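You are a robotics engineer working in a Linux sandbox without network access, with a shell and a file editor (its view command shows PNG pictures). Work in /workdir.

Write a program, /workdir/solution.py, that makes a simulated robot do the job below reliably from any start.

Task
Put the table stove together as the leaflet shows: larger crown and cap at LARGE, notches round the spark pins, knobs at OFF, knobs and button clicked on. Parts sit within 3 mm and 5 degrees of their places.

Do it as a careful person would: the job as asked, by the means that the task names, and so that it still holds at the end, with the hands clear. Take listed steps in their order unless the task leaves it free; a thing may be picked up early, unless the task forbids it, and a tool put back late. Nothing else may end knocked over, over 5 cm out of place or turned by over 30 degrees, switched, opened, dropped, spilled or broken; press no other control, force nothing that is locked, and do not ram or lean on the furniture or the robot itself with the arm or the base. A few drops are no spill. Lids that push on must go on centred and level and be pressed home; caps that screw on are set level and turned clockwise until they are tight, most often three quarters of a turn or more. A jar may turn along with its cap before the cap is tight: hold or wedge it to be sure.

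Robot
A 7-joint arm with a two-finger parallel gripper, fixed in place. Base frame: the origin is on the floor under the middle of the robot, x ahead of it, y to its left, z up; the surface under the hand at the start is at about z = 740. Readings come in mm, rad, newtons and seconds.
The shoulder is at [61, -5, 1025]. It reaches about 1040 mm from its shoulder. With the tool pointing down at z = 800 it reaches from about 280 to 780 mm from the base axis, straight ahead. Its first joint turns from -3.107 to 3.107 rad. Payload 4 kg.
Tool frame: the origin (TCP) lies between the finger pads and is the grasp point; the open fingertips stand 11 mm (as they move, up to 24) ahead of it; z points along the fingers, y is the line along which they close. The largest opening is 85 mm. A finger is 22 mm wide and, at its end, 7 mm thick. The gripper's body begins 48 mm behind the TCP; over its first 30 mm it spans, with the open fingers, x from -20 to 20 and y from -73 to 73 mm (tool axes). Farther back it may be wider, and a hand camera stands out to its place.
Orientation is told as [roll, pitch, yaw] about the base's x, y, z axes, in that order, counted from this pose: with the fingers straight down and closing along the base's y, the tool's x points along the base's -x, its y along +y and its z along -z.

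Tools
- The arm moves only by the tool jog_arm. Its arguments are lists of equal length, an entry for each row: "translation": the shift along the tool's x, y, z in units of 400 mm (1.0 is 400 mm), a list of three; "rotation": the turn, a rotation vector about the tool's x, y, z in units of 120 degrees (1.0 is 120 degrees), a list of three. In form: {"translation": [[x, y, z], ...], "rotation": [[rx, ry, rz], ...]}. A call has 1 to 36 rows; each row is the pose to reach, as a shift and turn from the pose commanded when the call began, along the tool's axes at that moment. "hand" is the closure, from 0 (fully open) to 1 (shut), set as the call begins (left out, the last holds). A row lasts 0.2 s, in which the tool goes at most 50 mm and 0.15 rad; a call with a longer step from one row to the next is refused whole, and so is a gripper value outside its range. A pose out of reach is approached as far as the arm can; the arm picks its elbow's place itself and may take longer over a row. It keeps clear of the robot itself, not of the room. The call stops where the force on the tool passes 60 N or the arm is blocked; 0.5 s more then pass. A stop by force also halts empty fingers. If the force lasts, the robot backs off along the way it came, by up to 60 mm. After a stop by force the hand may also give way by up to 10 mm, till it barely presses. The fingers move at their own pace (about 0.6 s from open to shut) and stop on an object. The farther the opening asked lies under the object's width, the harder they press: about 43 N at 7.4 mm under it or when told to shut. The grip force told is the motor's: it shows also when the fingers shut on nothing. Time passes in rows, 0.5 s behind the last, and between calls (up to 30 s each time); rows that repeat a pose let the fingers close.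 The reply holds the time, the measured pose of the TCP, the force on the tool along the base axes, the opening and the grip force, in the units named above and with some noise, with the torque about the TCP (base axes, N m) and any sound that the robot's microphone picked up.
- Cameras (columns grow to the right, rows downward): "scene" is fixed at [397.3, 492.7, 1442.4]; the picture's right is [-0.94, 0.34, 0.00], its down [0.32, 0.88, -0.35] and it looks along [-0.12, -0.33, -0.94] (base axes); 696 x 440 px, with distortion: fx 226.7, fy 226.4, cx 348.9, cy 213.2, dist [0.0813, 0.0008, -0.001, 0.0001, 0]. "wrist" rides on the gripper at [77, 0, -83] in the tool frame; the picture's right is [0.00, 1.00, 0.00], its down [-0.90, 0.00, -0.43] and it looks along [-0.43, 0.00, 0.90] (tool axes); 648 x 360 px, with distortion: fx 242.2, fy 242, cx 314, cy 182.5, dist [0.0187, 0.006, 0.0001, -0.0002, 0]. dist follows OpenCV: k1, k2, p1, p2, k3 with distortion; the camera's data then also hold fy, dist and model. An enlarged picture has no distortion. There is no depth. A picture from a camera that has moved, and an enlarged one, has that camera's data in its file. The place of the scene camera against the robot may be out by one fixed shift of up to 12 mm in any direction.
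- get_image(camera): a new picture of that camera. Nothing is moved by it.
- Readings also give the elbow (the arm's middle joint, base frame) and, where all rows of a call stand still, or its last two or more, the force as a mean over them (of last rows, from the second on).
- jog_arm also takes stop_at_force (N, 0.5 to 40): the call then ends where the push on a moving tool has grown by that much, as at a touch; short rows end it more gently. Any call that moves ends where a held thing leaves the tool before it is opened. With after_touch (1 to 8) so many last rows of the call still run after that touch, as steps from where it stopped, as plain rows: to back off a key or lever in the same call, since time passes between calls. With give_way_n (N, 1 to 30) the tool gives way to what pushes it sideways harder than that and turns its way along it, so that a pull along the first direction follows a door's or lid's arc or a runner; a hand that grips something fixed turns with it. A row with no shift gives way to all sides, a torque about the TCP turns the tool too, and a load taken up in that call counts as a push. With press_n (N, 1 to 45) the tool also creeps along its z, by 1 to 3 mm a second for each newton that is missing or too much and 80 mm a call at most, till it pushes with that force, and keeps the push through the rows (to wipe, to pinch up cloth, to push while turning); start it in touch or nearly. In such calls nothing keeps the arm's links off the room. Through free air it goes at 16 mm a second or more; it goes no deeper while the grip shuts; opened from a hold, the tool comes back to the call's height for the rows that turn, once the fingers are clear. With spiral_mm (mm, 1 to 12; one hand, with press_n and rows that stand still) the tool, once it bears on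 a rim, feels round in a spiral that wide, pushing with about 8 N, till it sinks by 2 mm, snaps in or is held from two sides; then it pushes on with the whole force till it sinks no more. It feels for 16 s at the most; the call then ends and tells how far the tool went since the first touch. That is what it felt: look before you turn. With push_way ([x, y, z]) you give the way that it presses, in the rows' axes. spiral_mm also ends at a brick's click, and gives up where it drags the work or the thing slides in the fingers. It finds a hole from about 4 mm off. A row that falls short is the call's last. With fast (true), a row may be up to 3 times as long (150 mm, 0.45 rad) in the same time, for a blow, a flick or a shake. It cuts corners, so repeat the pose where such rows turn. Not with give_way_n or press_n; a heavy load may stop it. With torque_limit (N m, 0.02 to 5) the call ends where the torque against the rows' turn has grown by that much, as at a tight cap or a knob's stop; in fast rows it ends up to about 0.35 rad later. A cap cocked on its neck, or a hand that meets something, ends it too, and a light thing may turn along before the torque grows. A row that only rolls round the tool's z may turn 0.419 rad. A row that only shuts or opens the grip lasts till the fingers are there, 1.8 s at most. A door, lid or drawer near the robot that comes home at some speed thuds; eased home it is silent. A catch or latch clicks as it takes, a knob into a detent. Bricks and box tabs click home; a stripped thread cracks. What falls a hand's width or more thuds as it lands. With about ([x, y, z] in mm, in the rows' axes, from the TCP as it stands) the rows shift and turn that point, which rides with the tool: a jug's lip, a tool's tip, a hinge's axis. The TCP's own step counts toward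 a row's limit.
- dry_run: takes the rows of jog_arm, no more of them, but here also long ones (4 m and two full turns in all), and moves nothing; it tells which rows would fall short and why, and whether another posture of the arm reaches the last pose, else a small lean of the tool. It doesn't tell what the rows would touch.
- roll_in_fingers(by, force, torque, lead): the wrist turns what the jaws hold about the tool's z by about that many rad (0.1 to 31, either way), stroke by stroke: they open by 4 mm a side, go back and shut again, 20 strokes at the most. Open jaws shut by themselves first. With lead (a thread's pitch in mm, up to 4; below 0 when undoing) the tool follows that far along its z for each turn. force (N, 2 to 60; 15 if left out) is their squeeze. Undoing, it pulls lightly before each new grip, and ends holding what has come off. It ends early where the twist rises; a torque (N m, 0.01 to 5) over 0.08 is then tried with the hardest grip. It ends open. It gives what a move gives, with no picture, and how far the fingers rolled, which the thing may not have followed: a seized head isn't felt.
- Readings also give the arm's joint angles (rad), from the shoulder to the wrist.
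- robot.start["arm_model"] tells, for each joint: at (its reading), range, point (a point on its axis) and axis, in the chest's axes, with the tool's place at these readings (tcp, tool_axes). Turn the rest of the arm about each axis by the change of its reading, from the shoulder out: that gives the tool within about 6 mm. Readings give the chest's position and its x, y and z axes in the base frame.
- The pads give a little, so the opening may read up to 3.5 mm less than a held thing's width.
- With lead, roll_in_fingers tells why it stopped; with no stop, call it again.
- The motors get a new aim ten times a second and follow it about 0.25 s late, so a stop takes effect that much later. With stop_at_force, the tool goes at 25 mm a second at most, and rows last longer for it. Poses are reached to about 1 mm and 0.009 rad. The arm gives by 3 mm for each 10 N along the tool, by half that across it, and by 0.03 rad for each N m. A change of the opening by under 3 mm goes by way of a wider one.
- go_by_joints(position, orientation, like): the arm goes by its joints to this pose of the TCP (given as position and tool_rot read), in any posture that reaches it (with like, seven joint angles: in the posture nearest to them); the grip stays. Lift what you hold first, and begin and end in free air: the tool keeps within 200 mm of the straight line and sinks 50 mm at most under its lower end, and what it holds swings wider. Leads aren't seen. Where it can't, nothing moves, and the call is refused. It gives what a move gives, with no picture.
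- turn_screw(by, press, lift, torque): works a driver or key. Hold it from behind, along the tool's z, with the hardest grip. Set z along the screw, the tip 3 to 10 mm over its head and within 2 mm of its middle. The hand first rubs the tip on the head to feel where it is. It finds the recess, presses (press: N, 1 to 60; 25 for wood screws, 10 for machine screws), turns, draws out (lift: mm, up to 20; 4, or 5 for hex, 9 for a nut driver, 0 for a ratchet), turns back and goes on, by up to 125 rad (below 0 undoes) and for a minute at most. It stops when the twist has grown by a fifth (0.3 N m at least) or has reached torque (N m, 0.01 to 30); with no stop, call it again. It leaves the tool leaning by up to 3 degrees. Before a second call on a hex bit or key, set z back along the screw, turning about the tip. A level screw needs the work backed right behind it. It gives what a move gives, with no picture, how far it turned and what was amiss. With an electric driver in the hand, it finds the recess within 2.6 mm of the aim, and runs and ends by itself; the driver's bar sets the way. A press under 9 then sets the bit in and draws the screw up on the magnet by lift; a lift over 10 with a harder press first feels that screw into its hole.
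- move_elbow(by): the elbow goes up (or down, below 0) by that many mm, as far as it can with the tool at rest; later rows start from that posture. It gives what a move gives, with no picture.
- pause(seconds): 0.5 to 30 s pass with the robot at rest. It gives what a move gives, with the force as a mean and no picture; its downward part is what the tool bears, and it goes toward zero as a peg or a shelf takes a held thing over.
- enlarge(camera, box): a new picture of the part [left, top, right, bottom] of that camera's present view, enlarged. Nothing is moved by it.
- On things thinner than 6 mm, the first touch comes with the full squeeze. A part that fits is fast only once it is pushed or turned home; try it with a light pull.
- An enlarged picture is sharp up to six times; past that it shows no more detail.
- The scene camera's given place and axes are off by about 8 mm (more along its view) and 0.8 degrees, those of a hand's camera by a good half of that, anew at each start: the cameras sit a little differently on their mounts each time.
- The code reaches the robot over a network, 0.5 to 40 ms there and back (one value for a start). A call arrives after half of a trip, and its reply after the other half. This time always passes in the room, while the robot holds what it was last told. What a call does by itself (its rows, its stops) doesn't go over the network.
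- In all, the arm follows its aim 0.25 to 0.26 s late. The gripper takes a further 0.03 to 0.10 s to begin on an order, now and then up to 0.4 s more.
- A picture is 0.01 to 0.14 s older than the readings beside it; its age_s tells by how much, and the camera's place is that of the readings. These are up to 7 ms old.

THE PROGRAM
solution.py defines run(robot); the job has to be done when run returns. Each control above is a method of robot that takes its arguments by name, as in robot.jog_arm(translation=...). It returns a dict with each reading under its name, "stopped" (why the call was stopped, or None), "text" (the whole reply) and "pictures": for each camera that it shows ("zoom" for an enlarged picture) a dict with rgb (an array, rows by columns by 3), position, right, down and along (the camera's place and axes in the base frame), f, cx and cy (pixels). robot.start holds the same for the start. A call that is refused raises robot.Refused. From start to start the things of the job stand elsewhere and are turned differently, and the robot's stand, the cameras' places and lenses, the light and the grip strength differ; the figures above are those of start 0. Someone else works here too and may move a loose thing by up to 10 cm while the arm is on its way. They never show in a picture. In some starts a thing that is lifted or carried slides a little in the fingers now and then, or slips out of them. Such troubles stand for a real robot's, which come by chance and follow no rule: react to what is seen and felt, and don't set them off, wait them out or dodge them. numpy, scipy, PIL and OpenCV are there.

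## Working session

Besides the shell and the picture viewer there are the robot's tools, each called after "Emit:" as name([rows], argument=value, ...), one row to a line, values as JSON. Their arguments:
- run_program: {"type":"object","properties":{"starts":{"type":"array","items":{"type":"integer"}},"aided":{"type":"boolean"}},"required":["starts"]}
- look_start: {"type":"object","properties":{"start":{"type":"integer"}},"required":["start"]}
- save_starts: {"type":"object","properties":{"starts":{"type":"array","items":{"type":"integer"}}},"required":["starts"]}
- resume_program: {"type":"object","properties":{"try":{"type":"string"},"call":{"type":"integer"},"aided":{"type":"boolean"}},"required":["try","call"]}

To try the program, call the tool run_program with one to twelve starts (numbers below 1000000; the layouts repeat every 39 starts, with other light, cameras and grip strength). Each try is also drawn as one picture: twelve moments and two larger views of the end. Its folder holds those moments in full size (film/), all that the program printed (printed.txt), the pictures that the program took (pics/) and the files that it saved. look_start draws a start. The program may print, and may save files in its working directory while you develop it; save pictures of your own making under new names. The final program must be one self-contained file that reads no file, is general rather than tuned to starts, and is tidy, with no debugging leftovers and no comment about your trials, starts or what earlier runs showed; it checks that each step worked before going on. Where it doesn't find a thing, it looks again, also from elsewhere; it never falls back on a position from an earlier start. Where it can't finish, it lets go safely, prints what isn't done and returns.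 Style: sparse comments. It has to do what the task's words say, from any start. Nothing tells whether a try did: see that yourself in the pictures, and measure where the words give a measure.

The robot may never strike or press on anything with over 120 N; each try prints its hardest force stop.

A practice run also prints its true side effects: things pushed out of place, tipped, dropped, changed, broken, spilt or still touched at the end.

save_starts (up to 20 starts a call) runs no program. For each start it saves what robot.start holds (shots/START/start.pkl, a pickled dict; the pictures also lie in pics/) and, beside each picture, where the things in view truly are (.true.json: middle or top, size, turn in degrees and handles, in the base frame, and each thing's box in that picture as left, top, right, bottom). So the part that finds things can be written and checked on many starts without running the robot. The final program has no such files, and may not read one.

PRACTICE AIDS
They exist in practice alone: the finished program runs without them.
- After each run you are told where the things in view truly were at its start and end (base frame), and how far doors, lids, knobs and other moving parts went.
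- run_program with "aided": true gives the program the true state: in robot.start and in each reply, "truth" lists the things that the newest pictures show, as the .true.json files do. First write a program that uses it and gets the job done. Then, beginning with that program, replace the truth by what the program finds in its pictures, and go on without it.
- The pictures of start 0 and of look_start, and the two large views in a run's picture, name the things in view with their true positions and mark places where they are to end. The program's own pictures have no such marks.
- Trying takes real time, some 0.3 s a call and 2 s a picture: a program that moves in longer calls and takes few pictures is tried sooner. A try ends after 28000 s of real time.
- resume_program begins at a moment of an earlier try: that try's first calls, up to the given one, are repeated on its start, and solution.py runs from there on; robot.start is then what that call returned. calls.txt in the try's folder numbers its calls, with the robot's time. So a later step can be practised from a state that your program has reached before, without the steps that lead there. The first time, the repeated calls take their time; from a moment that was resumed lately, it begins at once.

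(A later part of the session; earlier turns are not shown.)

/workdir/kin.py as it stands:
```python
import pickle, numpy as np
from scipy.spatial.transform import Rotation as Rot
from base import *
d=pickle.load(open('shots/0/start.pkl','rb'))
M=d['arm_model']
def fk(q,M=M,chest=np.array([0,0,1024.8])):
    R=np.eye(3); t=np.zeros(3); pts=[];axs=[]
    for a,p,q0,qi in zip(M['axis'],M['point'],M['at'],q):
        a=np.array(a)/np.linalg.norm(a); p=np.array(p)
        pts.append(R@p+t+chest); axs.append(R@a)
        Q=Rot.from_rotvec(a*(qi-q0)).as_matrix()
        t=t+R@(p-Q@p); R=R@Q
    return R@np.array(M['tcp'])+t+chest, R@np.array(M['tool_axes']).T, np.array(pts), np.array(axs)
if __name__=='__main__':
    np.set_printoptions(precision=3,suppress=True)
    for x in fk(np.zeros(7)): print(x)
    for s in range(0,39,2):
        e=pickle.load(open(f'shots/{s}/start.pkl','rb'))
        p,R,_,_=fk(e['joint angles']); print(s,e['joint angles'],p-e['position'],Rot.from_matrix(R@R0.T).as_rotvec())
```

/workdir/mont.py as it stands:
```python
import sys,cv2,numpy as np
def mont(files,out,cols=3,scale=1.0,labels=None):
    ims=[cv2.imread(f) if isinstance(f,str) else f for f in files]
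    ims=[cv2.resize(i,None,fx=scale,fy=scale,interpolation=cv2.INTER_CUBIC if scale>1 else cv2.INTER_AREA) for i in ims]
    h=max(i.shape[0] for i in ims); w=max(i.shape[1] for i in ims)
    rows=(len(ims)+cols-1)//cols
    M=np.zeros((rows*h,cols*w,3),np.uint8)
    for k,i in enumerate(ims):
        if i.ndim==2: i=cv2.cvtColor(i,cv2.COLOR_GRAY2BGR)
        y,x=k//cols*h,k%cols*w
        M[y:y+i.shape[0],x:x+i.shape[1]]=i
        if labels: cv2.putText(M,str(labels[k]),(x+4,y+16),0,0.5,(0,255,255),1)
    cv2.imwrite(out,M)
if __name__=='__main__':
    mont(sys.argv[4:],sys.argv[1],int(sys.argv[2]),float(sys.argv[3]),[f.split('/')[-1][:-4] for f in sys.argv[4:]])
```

```bash
cd /workdir; sed -n '/^def free/,$p' solution.py; cat runs/012_start0/printed.txt | cut -c1-400
```

```text
def free(a,w,extra=10):
    a.line(a.p,hand=1-min(85,w+extra)/85,hold=3)
    a.line(a.p+[0,0,60])

def push(a,p,forces):
    for F in forces:
        r=a.line(a.p-[0,0,10],stop_at_force=F,step=1); show(f'  push{F}',r); print('     rel',(a.p-p).round(1))
def run(robot):
    a = Arm(robot)
    Z=[214,180,414,330]
    c=np.array([402.2,-208.1,750.7]); yaw=math.pi*.5
    g=grab(a,c[:2],751,40,yaw)
    put(a,S(110,-107,0)+g-c,math.pi,40); free(a,40)
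    c=np.array([343.2,-209.7,743.7]); yaw=math.radians(165-45+180)
    g=grab(a,c[:2],747,33,yaw); robot.enlarge(camera='wrist',box=Z)
    p=S(110,-107,5)+g-c
    put(a,p,yaw+YS-math.radians(75),33,3); truth(a,'knob',S(110,-107,0)); push(a,p,(6,10,15,20,30)); truth(a,'pointer',S(110,-107,0)); robot.enlarge(camera='wrist',box=Z)
    show('pull',a.line(a.p+[0,0,4],stop_at_force=3,step=1))
    free(a,33); truth(a,'pointer',S(110,-107,0)); scene_zoom(a,S(110,-107,0),6)
    c=np.array([413.8,-276.4,743.7]); yaw=math.pi
    g=grab(a,c[:2],747,18,yaw); robot.enlarge(camera='wrist',box=Z)
    p=S(0,-107,3)+g-c
    put(a,p,math.pi,18,3); truth(a,'button',S(0,-107,0)); push(a,p,(6,10,15,20,30)); truth(a,'button',S(0,-107,0))
    show('pull',a.line(a.p+[0,0,4],stop_at_force=3,step=1))
    free(a,18); truth(a,'button',S(0,-107,0)); scene_zoom(a,S(0,-107,0),6)
    a.swing([650,-200,920],math.pi); r=robot.get_image(camera='wrist'); c=np.array([t['centre'] for t in r['truth'] if 'small notched' in t['name']][0]); c[2]=740; print(c)
    yaw=math.radians(169)
    g=grab(a,c[:2],750,49,yaw); truth(a,'small notched',c); robot.enlarge(camera='wrist',box=Z); scene_zoom(a,a.p,6)
    p=S(110,20,8)+g-c
    put(a,p,YS-math.pi/2,49); truth(a,'small notched',c); push(a,p,(6,10)); free(a,49); truth(a,'small notched',c); robot.enlarge(camera='wrist',box=[214,100,414,250])
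    c=np.array([538.3,-223.7,743.7]); yaw=math.pi
    g=grab(a,c[:2],747.5,52,yaw)
    p=S(110,20,24)+g-c
    put(a,p,yaw,52); truth(a,'small flame',c); push(a,p,(6,10)); free(a,52); truth(a,'small flame',c); robot.enlarge(camera='wrist',box=[214,100,414,250])
    peek(a,S(110,20,20),210,-1.57,-0.75,4); peek(a,S(110,-107,15),210,-1.57,-0.75,4)
closed {'stopped': 'None', 'position': [402.4, -207.7, 774.6], 'contact_force': [0.0, -0.1, 1.1], 'mean force': [-0.05, -0.04, 0.05], 'opening': 40.5, 'grip_force': 42.9}
lifted {'stopped': 'None', 'position': [402.1, -207.4, 834.2], 'contact_force': [0.6, -0.1, -0.3], 'mean force': [0.14, 0.06, 0.15], 'opening': 40.5, 'grip_force': 42.3}
put {'stopped': 'stopped in row 12: the force on the tool changed by as much ', 'position': [339.0, -27.1, 818.6], 'contact_force': [-0.3, 0.5, 0.6], 'opening': 40.5, 'grip_force': 42.5}
  rel [-0.2  0.2  0.1]
closed {'stopped': 'None', 'position': [343.2, -209.6, 771.0], 'contact_force': [0.1, -0.3, -0.3], 'mean force': [0.15, 0.13, 0.0], 'opening': 32.2, 'grip_force': 42.7}
lifted {'stopped': 'None', 'position': [344.3, -209.1, 831.1], 'contact_force': [0.1, -0.2, 0.5], 'mean force': [-0.11, -0.24, 0.26], 'opening': 32.2, 'grip_force': 42.5}
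put {'stopped': 'stopped in row 6: the force on the tool changed by as much a', 'position': [337.4, -25.0, 837.8], 'contact_force': [0.4, -0.1, 0.3], 'opening': 31.9, 'grip_force': 42.7}
  rel [-1.6  2.6 10.9]
  TRUTH knob bezel [340.0, -27.0, 797.0] 1.0 0 [795.0, 800.0]
  push6 {'stopped': 'stopped in row 4: the force on the tool changed by as much a', 'position': [338.1, -25.1, 837.8], 'contact_force': [0.5, -0.2, 0.6], 'opening': 31.9, 'grip_force': 42.9}
     rel [-0.9  2.5 10.9]
  push10 {'stopped': 'stopped in row 5: the force on the tool changed by as much a', 'position': [338.4, -25.1, 837.8], 'contact_force': [0.1, -1.1, 1.4], 'opening': 31.9, 'grip_force': 42.6}
     rel [-0.6  2.5 10.9]
  push15 {'stopped': 'stopped in row 7: the force on the tool changed by as much a', 'position': [338.1, -25.1, 837.8], 'contact_force': [-0.8, 0.3, 0.9], 'opening': 31.9, 'grip_force': 42.5}
     rel [-0.9  2.5 10.9]
  push20 {'stopped': 'stopped in row 9: the force on the tool changed by as much a', 'position': [338.0, -25.4, 837.8], 'contact_force': [0.2, 0.4, 1.1], 'opening': 31.9, 'grip_force': 42.7}
     rel [-1.   2.2 10.9]
  push30 {'stopped': 'None', 'position': [339.5, -27.2, 828.5], 'contact_force': [0.4, -6.2, 1.9], 'opening': 31.9, 'grip_force': 42.7}
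     rel [0.5 0.4 1.6]
  TRUTH pointer knob [339.0, -27.0, 814.0] -93.0 2 [801.0, 828.0]
pull {'stopped': 'stopped in row 3: the force on the tool changed by as much a', 'position': [339.5, -27.3, 828.6], 'contact_force': [1.7, -2.3, 1.0], 'opening': 31.9, 'grip_force': 42.7}
  TRUTH pointer knob [340.0, -28.0, 814.0] -96.0 0 [801.0, 826.0]
closed {'stopped': 'None', 'position': [413.5, -276.0, 772.8], 'contact_force': [-0.6, -0.5, -0.1], 'mean force': [-0.22, 0.01, -0.09], 'opening': 18.0, 'grip_force': 42.8}
lifted {'stopped': 'None', 'position': [415.3, -276.5, 832.8], 'contact_force': [-0.7, 1.2, -0.9], 'mean force': [-0.11, 0.23, 0.36], 'opening': 18.0, 'grip_force': 42.5}
put {'stopped': 'stopped in row 8: the force on the tool changed by as much a', 'position': [338.9, 81.3, 833.7], 'contact_force': [0.1, 0.0, 0.9], 'opening': 18.0, 'grip_force': 42.7}
  rel [ 1.7 -1.4  7. ]
  TRUTH spark button [340.0, 81.0, 812.0] 110.0 0 [805.0, 819.0]
  push6 {'stopped': 'stopped in row 5: the force on the tool changed by as much a', 'position': [338.3, 82.2, 832.8], 'contact_force': [-1.2, -0.4, -0.2], 'opening': 18.0, 'grip_force': 42.5}
     rel [ 1.1 -0.5  6.1]
  push10 {'stopped': 'stopped in row 9: the force on the tool changed by as much a', 'position': [337.9, 81.9, 827.8], 'contact_force': [-3.0, 0.2, 1.9], 'opening': 18.0, 'grip_force': 43.1}
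     rel [ 0.7 -0.8  1.1]
  push15 {'stopped': 'stopped in row 9: the force on the tool changed by as much a', 'position': [337.2, 81.9, 826.8], 'contact_force': [-2.9, 1.0, 0.9], 'opening': 18.0, 'grip_force': 43.2, 'heard': 'snap'}
     rel [ 0.  -0.8  0.1]
  push20 {'stopped': 'stopped in row 9: the force on the tool changed by as much a', 'position': [338.1, 81.9, 826.5], 'contact_force': [-1.3, 0.8, 0.6], 'opening': 18.0, 'grip_force': 43.0, 'heard': 'pop'}
     rel [ 0.9 -0.8 -0.2]
  push30 {'stopped': 'None', 'position': [338.0, 81.9, 826.4], 'contact_force': [-4.8, -0.8, 24.6], 'opening': 18.0, 'grip_force': 42.3, 'heard': 'snap'}
     rel [ 0.8 -0.8 -0.3]
  TRUTH spark button [339.0, 82.0, 805.0] 111.0 0 [798.0, 812.0]
pull {'stopped': 'None', 'position': [338.1, 81.9, 826.4], 'contact_force': [-5.0, -0.3, 19.4], 'opening': 18.0, 'grip_force': 42.5}
  TRUTH spark button [339.0, 82.0, 805.0] 111.0 0 [798.0, 812.0]
[ 673. -226.  740.]
closed {'stopped': 'None', 'position': [674.0, -226.7, 772.4], 'contact_force': [0.2, 0.5, -0.3], 'mean force': [0.25, 0.01, 0.09], 'opening': 48.5, 'grip_force': 42.2}
lifted {'stopped': 'None', 'position': [672.1, -227.4, 832.8], 'contact_force': [-0.3, -0.5, 0.1], 'mean force': [-0.01, -0.18, -0.34], 'opening': 48.5, 'grip_force': 42.4}
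  TRUTH small notched crown [671.0, -227.0, 810.0] 169.0 0 [800.0, 820.0]
put {'stopped': 'None', 'position': [467.1, -26.6, 835.5], 'contact_force': [0.6, 0.6, 0.7], 'opening': 48.5, 'grip_force': 43.0}
  rel [ 0.1 -0.   0.5]
  TRUTH small notched crown [466.0, -26.0, 813.0] -179.0 0 [803.0, 823.0]
  push6 {'stopped': 'stopped in row 4: the force on the tool changed by as much a', 'position': [467.1, -26.6, 835.5], 'contact_force': [1.7, -0.8, 0.1], 'opening': 48.5, 'grip_force': 42.8}
     rel [ 0.1 -0.   0.5]
  push10 {'stopped': 'stopped in row 7: the force on the tool changed by as much a', 'position': [467.1, -26.6, 835.5], 'contact_force': [1.2, 0.6, 0.7], 'opening': 48.5, 'grip_force': 42.8}
     rel [ 0.1 -0.   0.5]
  TRUTH small notched crown [466.0, -26.0, 813.0] -179.0 0 [803.0, 823.0]
closed {'stopped': 'None', 'position': [538.9, -223.7, 768.6], 'contact_force': [-0.2, -0.6, -0.2], 'mean force': [-0.1, 0.08, -0.15], 'opening': 51.4, 'grip_force': 41.9}
lifted {'stopped': 'None', 'position': [539.1, -222.8, 827.7], 'contact_force': [0.7, -0.2, -0.8], 'mean force': [0.01, 0.08, -0.96], 'opening': 51.4, 'grip_force': 42.6}
put {'stopped': 'stopped in row 10: the force on the tool changed by as much ', 'position': [465.1, -26.0, 848.2], 'contact_force': [-0.4, -0.4, -0.8], 'opening': 51.4, 'grip_force': 42.4}
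  rel [-1.5 -0.1  4.7]
  TRUTH small flame cap [465.0, -26.0, 825.0] -123.0 0 [819.0, 831.0]
  push6 {'stopped': 'stopped in row 5: the force on the tool changed by as much a', 'position': [465.1, -26.8, 848.1], 'contact_force': [-0.2, -0.1, -0.7], 'opening': 51.4, 'grip_force': 42.4}
     rel [-1.5 -0.9  4.6]
  push10 {'stopped': 'stopped in row 6: the force on the tool changed by as much a', 'position': [465.0, -26.8, 848.0], 'contact_force': [0.9, 0.5, 1.3], 'opening': 51.4, 'grip_force': 42.0}
     rel [-1.6 -0.9  4.5]
  TRUTH small flame cap [465.0, -27.0, 825.0] -123.0 0 [819.0, 831.0]
[465.9919751  -25.89844684 814.6       ] [466.  56. 884.] [465.1, 55.4, 884.0] [0.431, 0.73, -0.236, 1.695, 0.757, 1.358, 0.511]
[339.00448556 -27.68100181 809.6       ] [339.  55. 879.] [339.9, 54.3, 878.7] [0.545, 0.607, -0.29, 2.028, 0.67, 1.257, 0.272]
```

```bash
cd /workdir; python3 mont.py v/a.png 3 0.9 runs/007_start0/pics/*zoom.png; python3 mont.py v/b.png 3 1 runs/008_start22/pics/0{07,11,16,24,28,34}*wrist.png runs/008_start22/pics/0[4-6]*wrist.png; ls runs/008_start22/pics; python3 -c "
import cv2;print(cv2.imread('v/a.png').shape)"
```

```text
000_scene.json
000_scene.png
000_wrist.json
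000_wrist.png
007_wrist.json
007_wrist.png
012_wrist.json
012_wrist.png
013_zoom.json
013_zoom.png
018_wrist.json
018_wrist.png
019_zoom.json
019_zoom.png
025_wrist.json
025_wrist.png
026_zoom.json
026_zoom.png
029_wrist.json
029_wrist.png
030_zoom.json
030_zoom.png
035_wrist.json
035_wrist.png
036_zoom.json
036_zoom.png
040_wrist.json
040_wrist.png
043_wrist.json
043_wrist.png
049_wrist.json
049_wrist.png
052_wrist.json
052_wrist.png
057_wrist.json
057_wrist.png
(2584, 1749, 3)[ WARN:0@0.018] global loadsave.cpp:275 findDecoder imread_('runs/008_start22/pics/011*wrist.png'): can't open/read file: check file path/integrity
[ WARN:0@0.018] global loadsave.cpp:275 findDecoder imread_('runs/008_start22/pics/016*wrist.png'): can't open/read file: check file path/integrity
[ WARN:0@0.018] global loadsave.cpp:275 findDecoder imread_('runs/008_start22/pics/024*wrist.png'): can't open/read file: check file path/integrity
[ WARN:0@0.018] global loadsave.cpp:275 findDecoder imread_('runs/008_start22/pics/028*wrist.png'): can't open/read file: check file path/integrity
[ WARN:0@0.018] global loadsave.cpp:275 findDecoder imread_('runs/008_start22/pics/034*wrist.png'): can't open/read file: check file path/integrity
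Traceback (most recent call last):
  File "/workdir/mont.py", line 15, in <module>
    mont(sys.argv[4:],sys.argv[1],int(sys.argv[2]),float(sys.argv[3]),[f.split('/')[-1][:-4] for f in sys.argv[4:]])
    ~~~~^^^^^^^^^^^^^^^^^^^^^^^^^^^^^^^^^^^^^^^^^^^^^^^^^^^^^^^^^^^^^^^^^^^^^^^^^^^^^^^^^^^^^^^^^^^^^^^^^^^^^^^^^^^^
  File "/workdir/mont.py", line 4, in mont
    ims=[cv2.resize(i,None,fx=scale,fy=scale,interpolation=cv2.INTER_CUBIC if scale>1 else cv2.INTER_AREA) for i in ims]
         ~~~~~~~~~~^^^^^^^^^^^^^^^^^^^^^^^^^^^^^^^^^^^^^^^^^^^^^^^^^^^^^^^^^^^^^^^^^^^^^^^^^^^^^^^^^^^^^^^
cv2.error: OpenCV(4.12.0) /io/opencv/modules/imgproc/src/resize.cpp:4208: error: (-215:Assertion failed) !ssize.empty() in function 'resize'
```

View /workdir/v/m1.png

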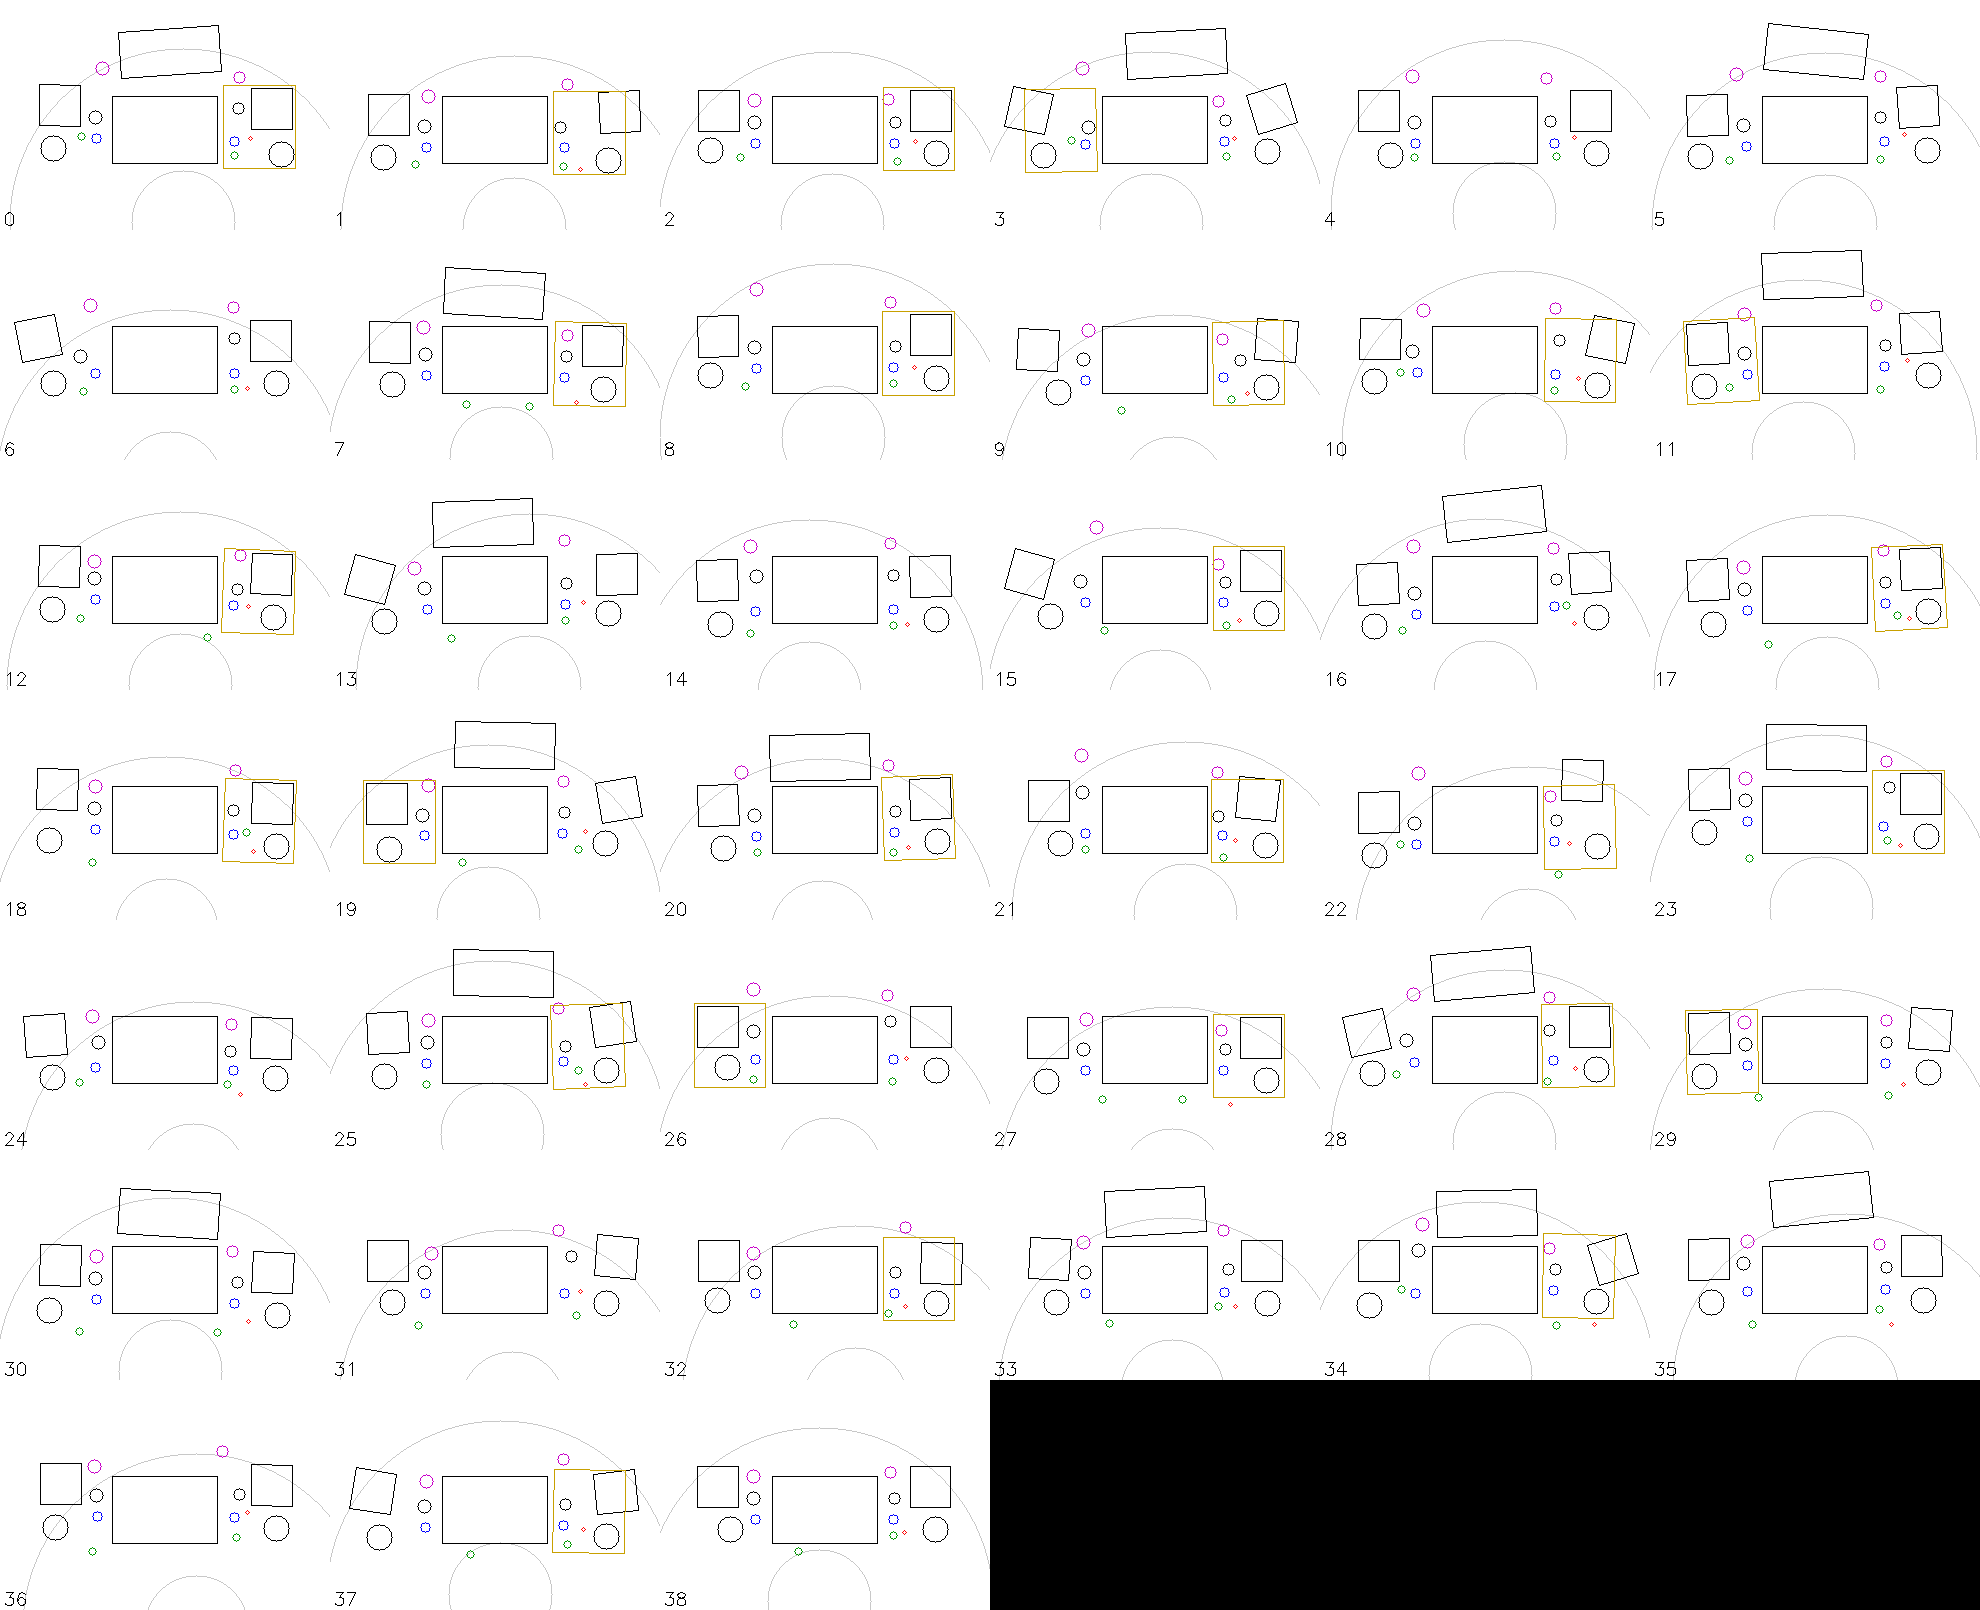

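View /workdir/v/a.png

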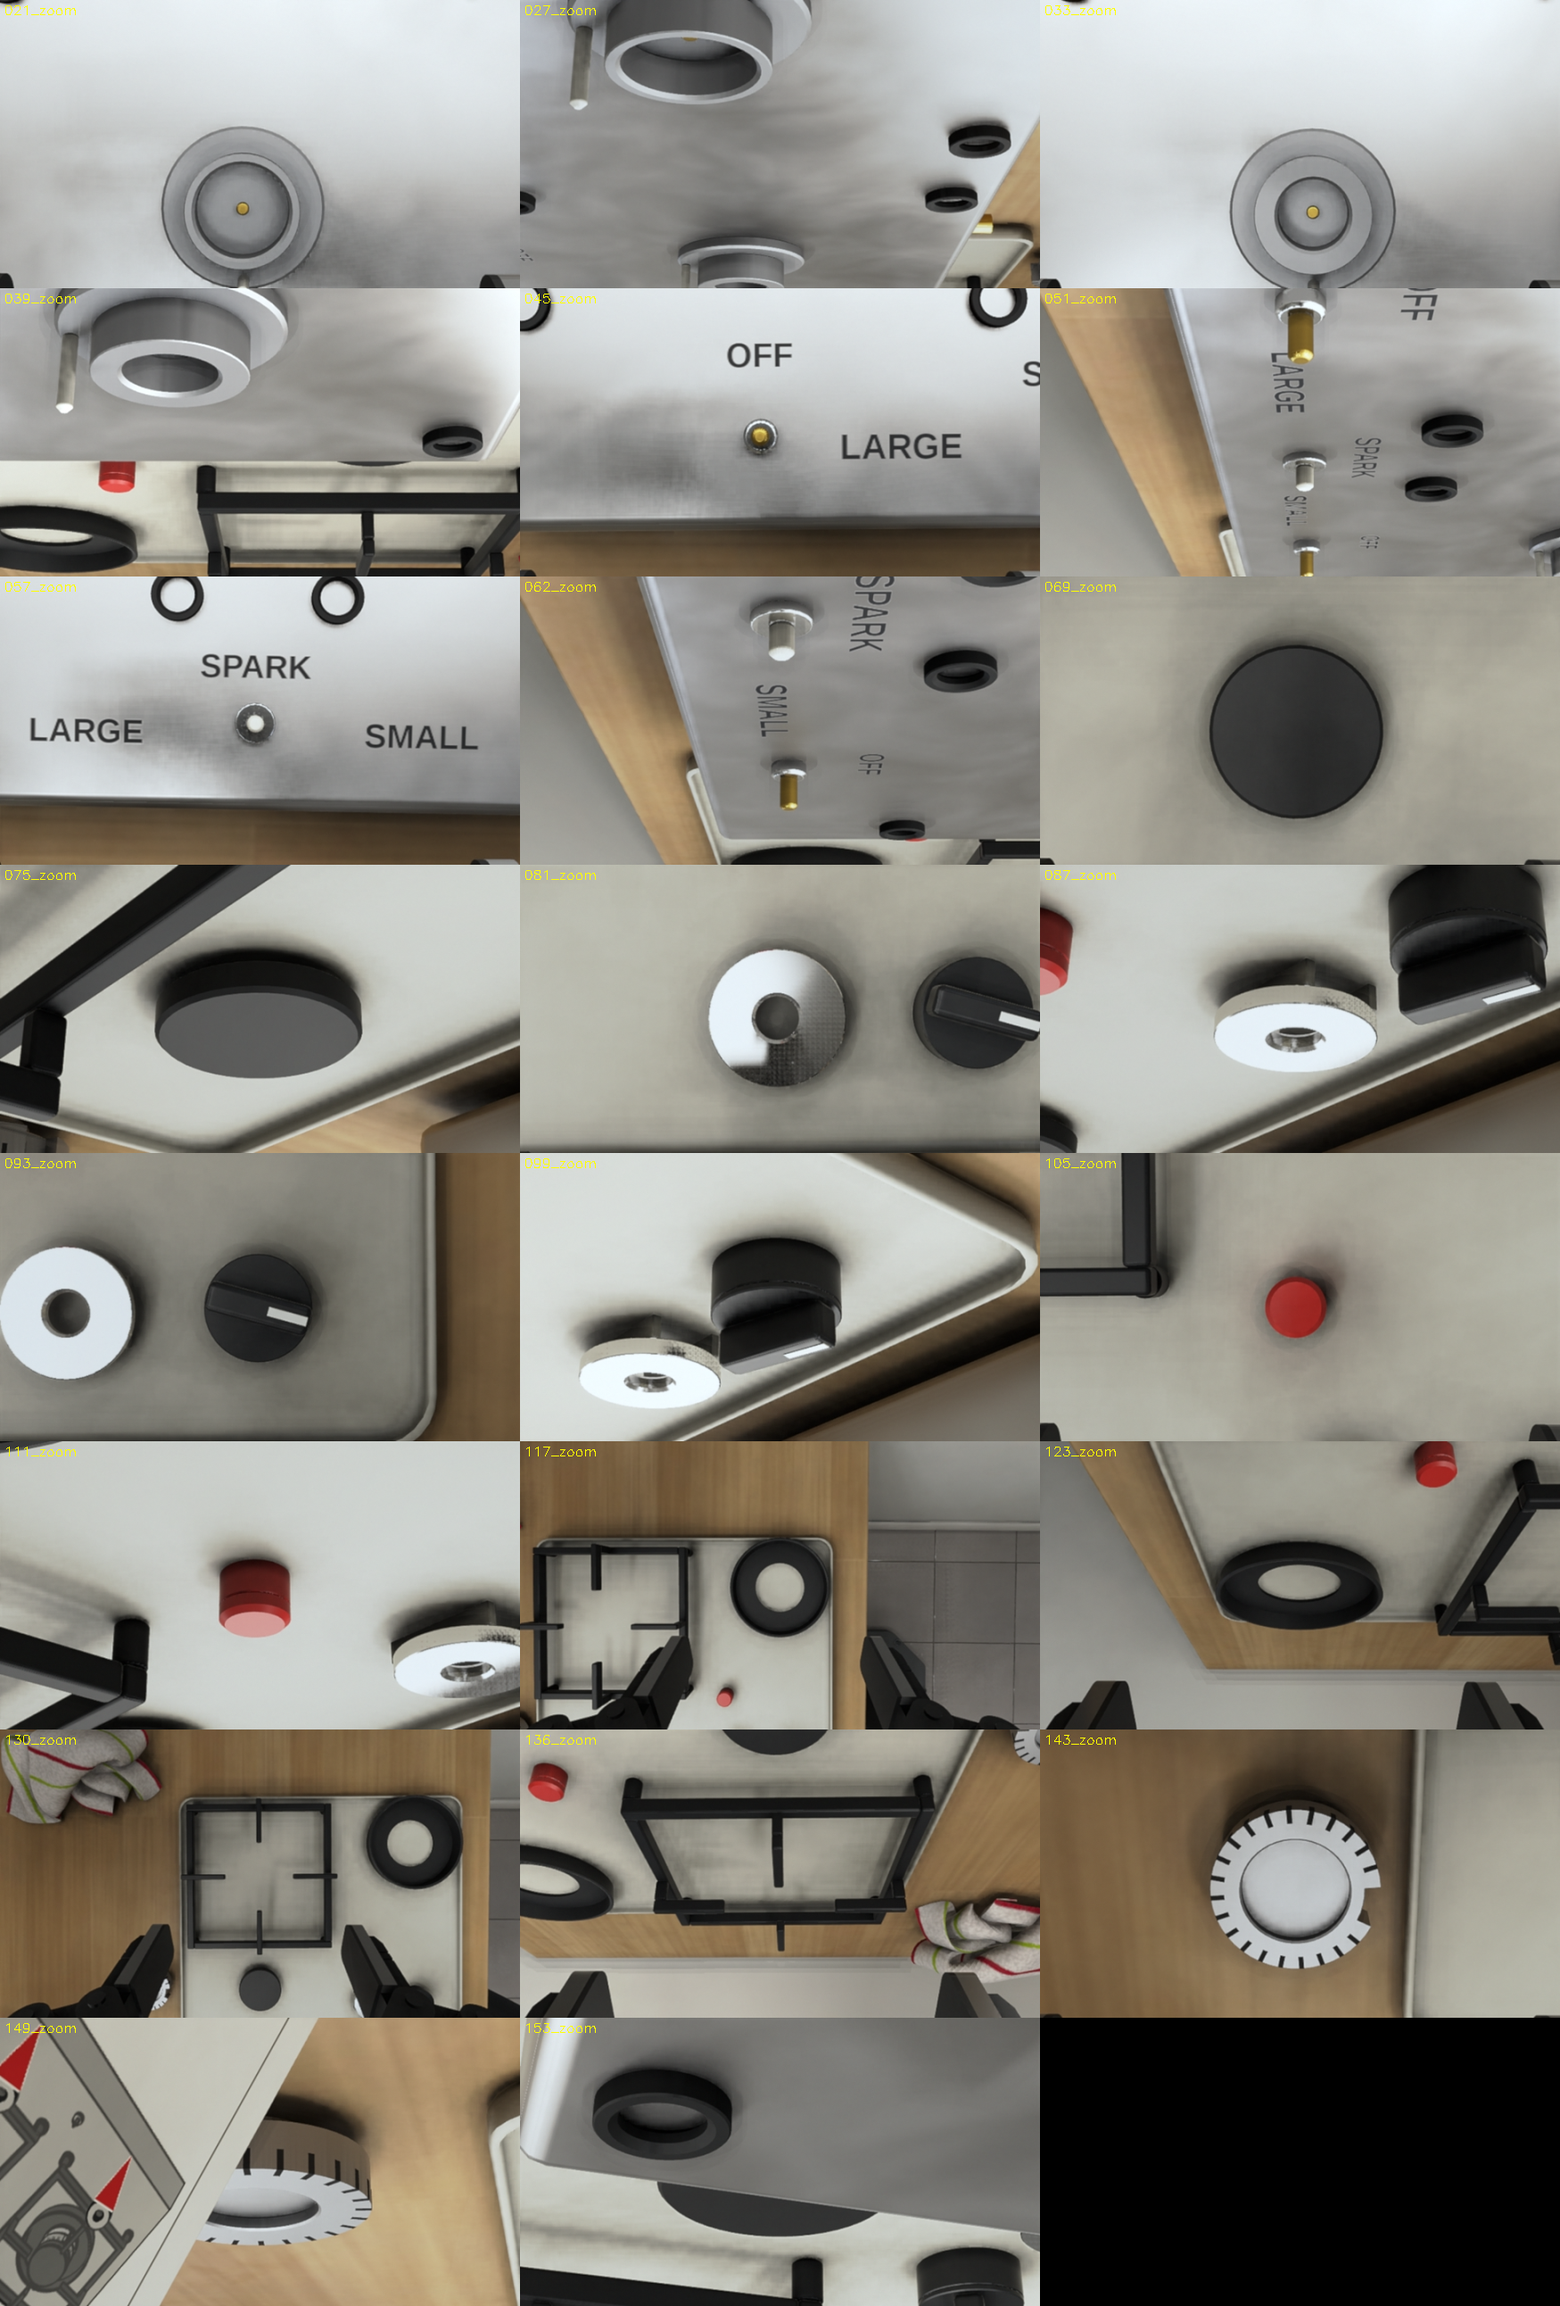

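```bash
cd /workdir; python3 kin.py | head -30; python3 mont.py v/b.png 3 1 runs/008_start22/pics/0{00,07,12,18}*wrist.png runs/008_start22/pics/0[4-6]*wrist.png; python3 - <<'E'
import json,numpy as np,pickle
from kin import *
print(M)
for q4 in (0.035,0.2,0.3,0.4,2.4,2.45,2.531):
    p,R,pts,ax=fk([0,0.5,0,q4,0,1,0]); 
    W=p-R[:,2]*310
    print(q4,np.linalg.norm(W-[60,0,1025]))
names=set()
for s in range(39):
    th={}
    for c in ('scene','wrist'):
        for t in json.load(open(f'shots/{s}/pics/000_{c}.true.json'))['things']:
            th[(t['name'],tuple(t['centre']))]=t; names.add(t['name'])
    st=[t for t in th.values() if t['name']=='table stove'][0]
    a=np.radians(st['yaw']); Rm=np.array([[np.cos(a),np.sin(a)],[-np.sin(a),np.cos(a)]])
    L=[t for t in th.values() if 'leaflet' in t['name']]
    out=[s,st['centre'][:2],st['yaw']]
    if L:
        l=L[0]; b=np.radians(l['yaw']); Rl=np.array([[np.cos(b),np.sin(b)],[-np.sin(b),np.cos(b)]])
        out+= [l['size'],l['yaw']-st['yaw'],[(Rl@(np.array(t['centre'][:2])-l['centre'][:2])).round().tolist() for t in th.values() if 'crown' in t['name']]]
    print(*out)
print(names)
E
```

```text
[  59.92     1.438 2069.338]
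[[-1. -0. -0.]
 [ 0. -1. -0.]
 [-0. -0.  1.]]
[[  60.       0.     896.4  ]
 [  60.      -5.334 1024.8  ]
 [  60.034  -11.767 1235.161]
 [  60.029   -5.414 1445.543]
 [  59.989    0.968 1653.962]
 [  59.988    1.176 1759.838]
 [  59.977    1.352 1927.338]]
[[ 0.  0.  1.]
 [ 0.  1.  0.]
 [ 0.  0. -1.]
 [ 0.  1.  0.]
 [ 0. -0. -1.]
 [ 0.  1.  0.]
 [ 0.  0. -1.]]
0 [0.113, 0.431, 0.763, 1.408, -0.297, 1.417, -2.492] [ 0.328 -0.016  0.049] [-0.001 -0.002  0.001]
2 [-0.836, 0.274, 0.017, 1.56, -0.005, 1.307, -2.288] [-0.099 -0.261  0.462] [-0.    -0.001 -0.   ]
4 [-0.059, 0.192, -0.705, 1.517, 0.124, 1.48, 2.494] [-0.084 -0.582 -0.4  ] [-0.001  0.002  0.001]
6 [0.798, 0.349, -0.014, 1.473, 0.005, 1.318, 2.33] [-0.028 -0.169  0.356] [ 0.001 -0.001  0.001]
8 [-1.124, 0.304, 0.019, 1.51, -0.005, 1.328, -1.998] [-0.867 -0.478 -0.06 ] [0.    0.001 0.   ]
10 [0.044, 0.407, 0.689, 1.494, -0.262, 1.335, -2.475] [ 0.132  0.241 -0.412] [0.001 0.    0.   ]
12 [0.328, 0.18, 0.637, 1.536, -0.106, 1.461, -2.829] [-0.15  -0.473 -0.025] [-0.001  0.    -0.   ]
14 [-1.068, 0.073, 0.023, 1.581, -0.002, 1.487, -2.051] [-0.082  0.     0.126] [-0.    -0.001 -0.001]
16 [2.168, -0.731, 1.358, 1.447, 0.735, 1.805, 2.468] [ 0.004 -0.487 -0.034] [ 0.     0.    -0.001]
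18 [-0.534, 0.436, -1.222, 1.417, 0.408, 1.567, 2.487] [-0.35   0.159  0.172] [0.    0.    0.002]
20 [0.11, 0.454, -0.618, 1.421, 0.262, 1.349, 2.405] [-0.208  0.551  0.05 ] [0.002 0.001 0.001]
22 [-0.534, 0.429, -1.197, 1.442, 0.398, 1.536, 2.498] [-0.211  0.377  0.237] [ 0.001 -0.001  0.   ]
{'at': [0.11275, 0.4311, 0.76341, 1.40848, -0.29653, 1.41773, -2.49181], 'range': [[-3.05433, 3.05433], [-2.19911, 2.19911], [-3.05433, 3.05433], [0.03491, 2.53073], [-3.05433, 3.05433], [-2.04204, 2.04204], [-3.05433, 3.05433]], 'point': [[60.0, 0.0, -128.4], [60.6, -5.3, 0.0], [148.7, -1.8, 191.1], [239.5, 13.1, 380.4], [407.1, -106.4, 347.1], [490.6, -169.5, 331.1], [490.9, -169.5, 163.6]], 'axis': [[0.0, 0.0, 1.0], [-0.1125, 0.9937, 0.0], [-0.4152, -0.047, -0.9085], [0.5429, 0.7885, -0.2889], [-0.7875, 0.5975, 0.1511], [0.6045, 0.7966, 0.0], [-0.0011, 0.0008, 1.0]], 'slides': [False, False, False, False, False, False, False], 'tcp': [491.0, -169.7, 21.6], 'tool_axes': [[-1.0, -0.0007, -0.0011], [-0.0007, 1.0, -0.0008], [0.0011, -0.0008, -1.0]]}
0.035 734.5523118766819
0.2 731.1253481253691
0.3 726.6768046200468
0.4 720.4518449057119
2.4 284.70116212797916
2.45 268.99963795084693
2.531 243.6458748465022
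0 [445.0, 84.0] -89.0 [420.0, 193.0, 265.0] 4.0 [[-287.0, -51.0], [284.0, -126.0]]
1 [478.0, 81.0] -90.0
2 [460.0, 30.0] -90.0
3 [460.0, -21.0] -91.0 [420.0, 193.0, 265.0] 3.0 [[-395.0, -43.0], [166.0, -208.0]]
4 [410.0, 80.0] -90.0
5 [465.0, 28.0] -92.0 [420.0, 193.0, 265.0] -6.0 [[-321.0, -128.0], [279.0, -75.0]]
6 [410.0, 382.0] -45.0
7 [475.0, 35.0] -89.0 [420.0, 193.0, 265.0] -3.0 [[-289.0, -156.0], [316.0, -158.0]]
8 [385.0, 30.0] -91.0
9 [395.0, 433.0] -46.0
10 [411.0, 136.0] -89.0
11 [449.0, -68.0] -93.0 [420.0, 193.0, 265.0] 2.0 [[-290.0, -154.0], [264.0, -137.0]]
12 [459.0, 79.0] -88.0
13 [476.0, 132.0] -92.0 [420.0, 193.0, 265.0] 2.0 [[-293.0, -181.0], [338.0, -84.0]]
14 [492.0, -73.0] -91.0
15 [375.0, 346.0] -45.0
16 [491.0, -21.0] -93.0 [420.0, 193.0, 265.0] 6.0 [[-354.0, -99.0], [231.0, -168.0]]
17 [476.0, 31.0] -93.0
18 [371.0, 345.0] -43.0
19 [472.0, -26.0] -90.0 [420.0, 193.0, 265.0] -1.0 [[-320.0, -174.0], [247.0, -147.0]]
20 [413.0, 315.0] -47.0 [420.0, 193.0, 265.0] 1.0 [[-331.0, -58.0], [287.0, -41.0]]
21 [460.0, 130.0] -90.0
22 [297.0, 484.0] -46.0
23 [432.0, 27.0] -90.0 [420.0, 193.0, 265.0] -1.0 [[-298.0, -134.0], [294.0, -54.0]]
24 [585.0, 129.0] -89.0
25 [413.0, -24.0] -92.0 [420.0, 193.0, 265.0] -1.0 [[-312.0, -204.0], [233.0, -145.0]]
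26 [402.0, 370.0] -45.0
27 [397.0, 438.0] -45.0
28 [452.0, 75.0] -91.0 [420.0, 193.0, 265.0] 5.0 [[-294.0, -63.0], [274.0, -124.0]]
29 [375.0, 354.0] -46.0
30 [445.0, 36.0] -88.0 [420.0, 193.0, 265.0] -3.0 [[-295.0, -194.0], [274.0, -145.0]]
31 [375.0, 417.0] -45.0
32 [560.0, 130.0] -90.0
33 [339.0, 382.0] -45.0 [420.0, 193.0, 265.0] 3.0 [[-310.0, -115.0], [280.0, -95.0]]
34 [460.0, -20.0] -90.0 [420.0, 193.0, 265.0] 1.0 [[-274.0, -40.0], [256.0, -150.0]]
35 [293.0, 411.0] -46.0 [420.0, 193.0, 265.0] 6.0 [[-326.0, -145.0], [222.0, -212.0]]
36 [315.0, 440.0] -45.0
37 [415.0, 30.0] -89.0
38 [443.0, -24.0] -90.0
{'small notched crown', 'square pan support', 'spark button', 'drip pan', 'pointer knob', 'large notched crown', 'small flame cap', 'knob bezel', 'striped cloth', 'stove leaflet', 'large burner tray', 'table stove', 'large flame cap', 'small burner tray'}
```

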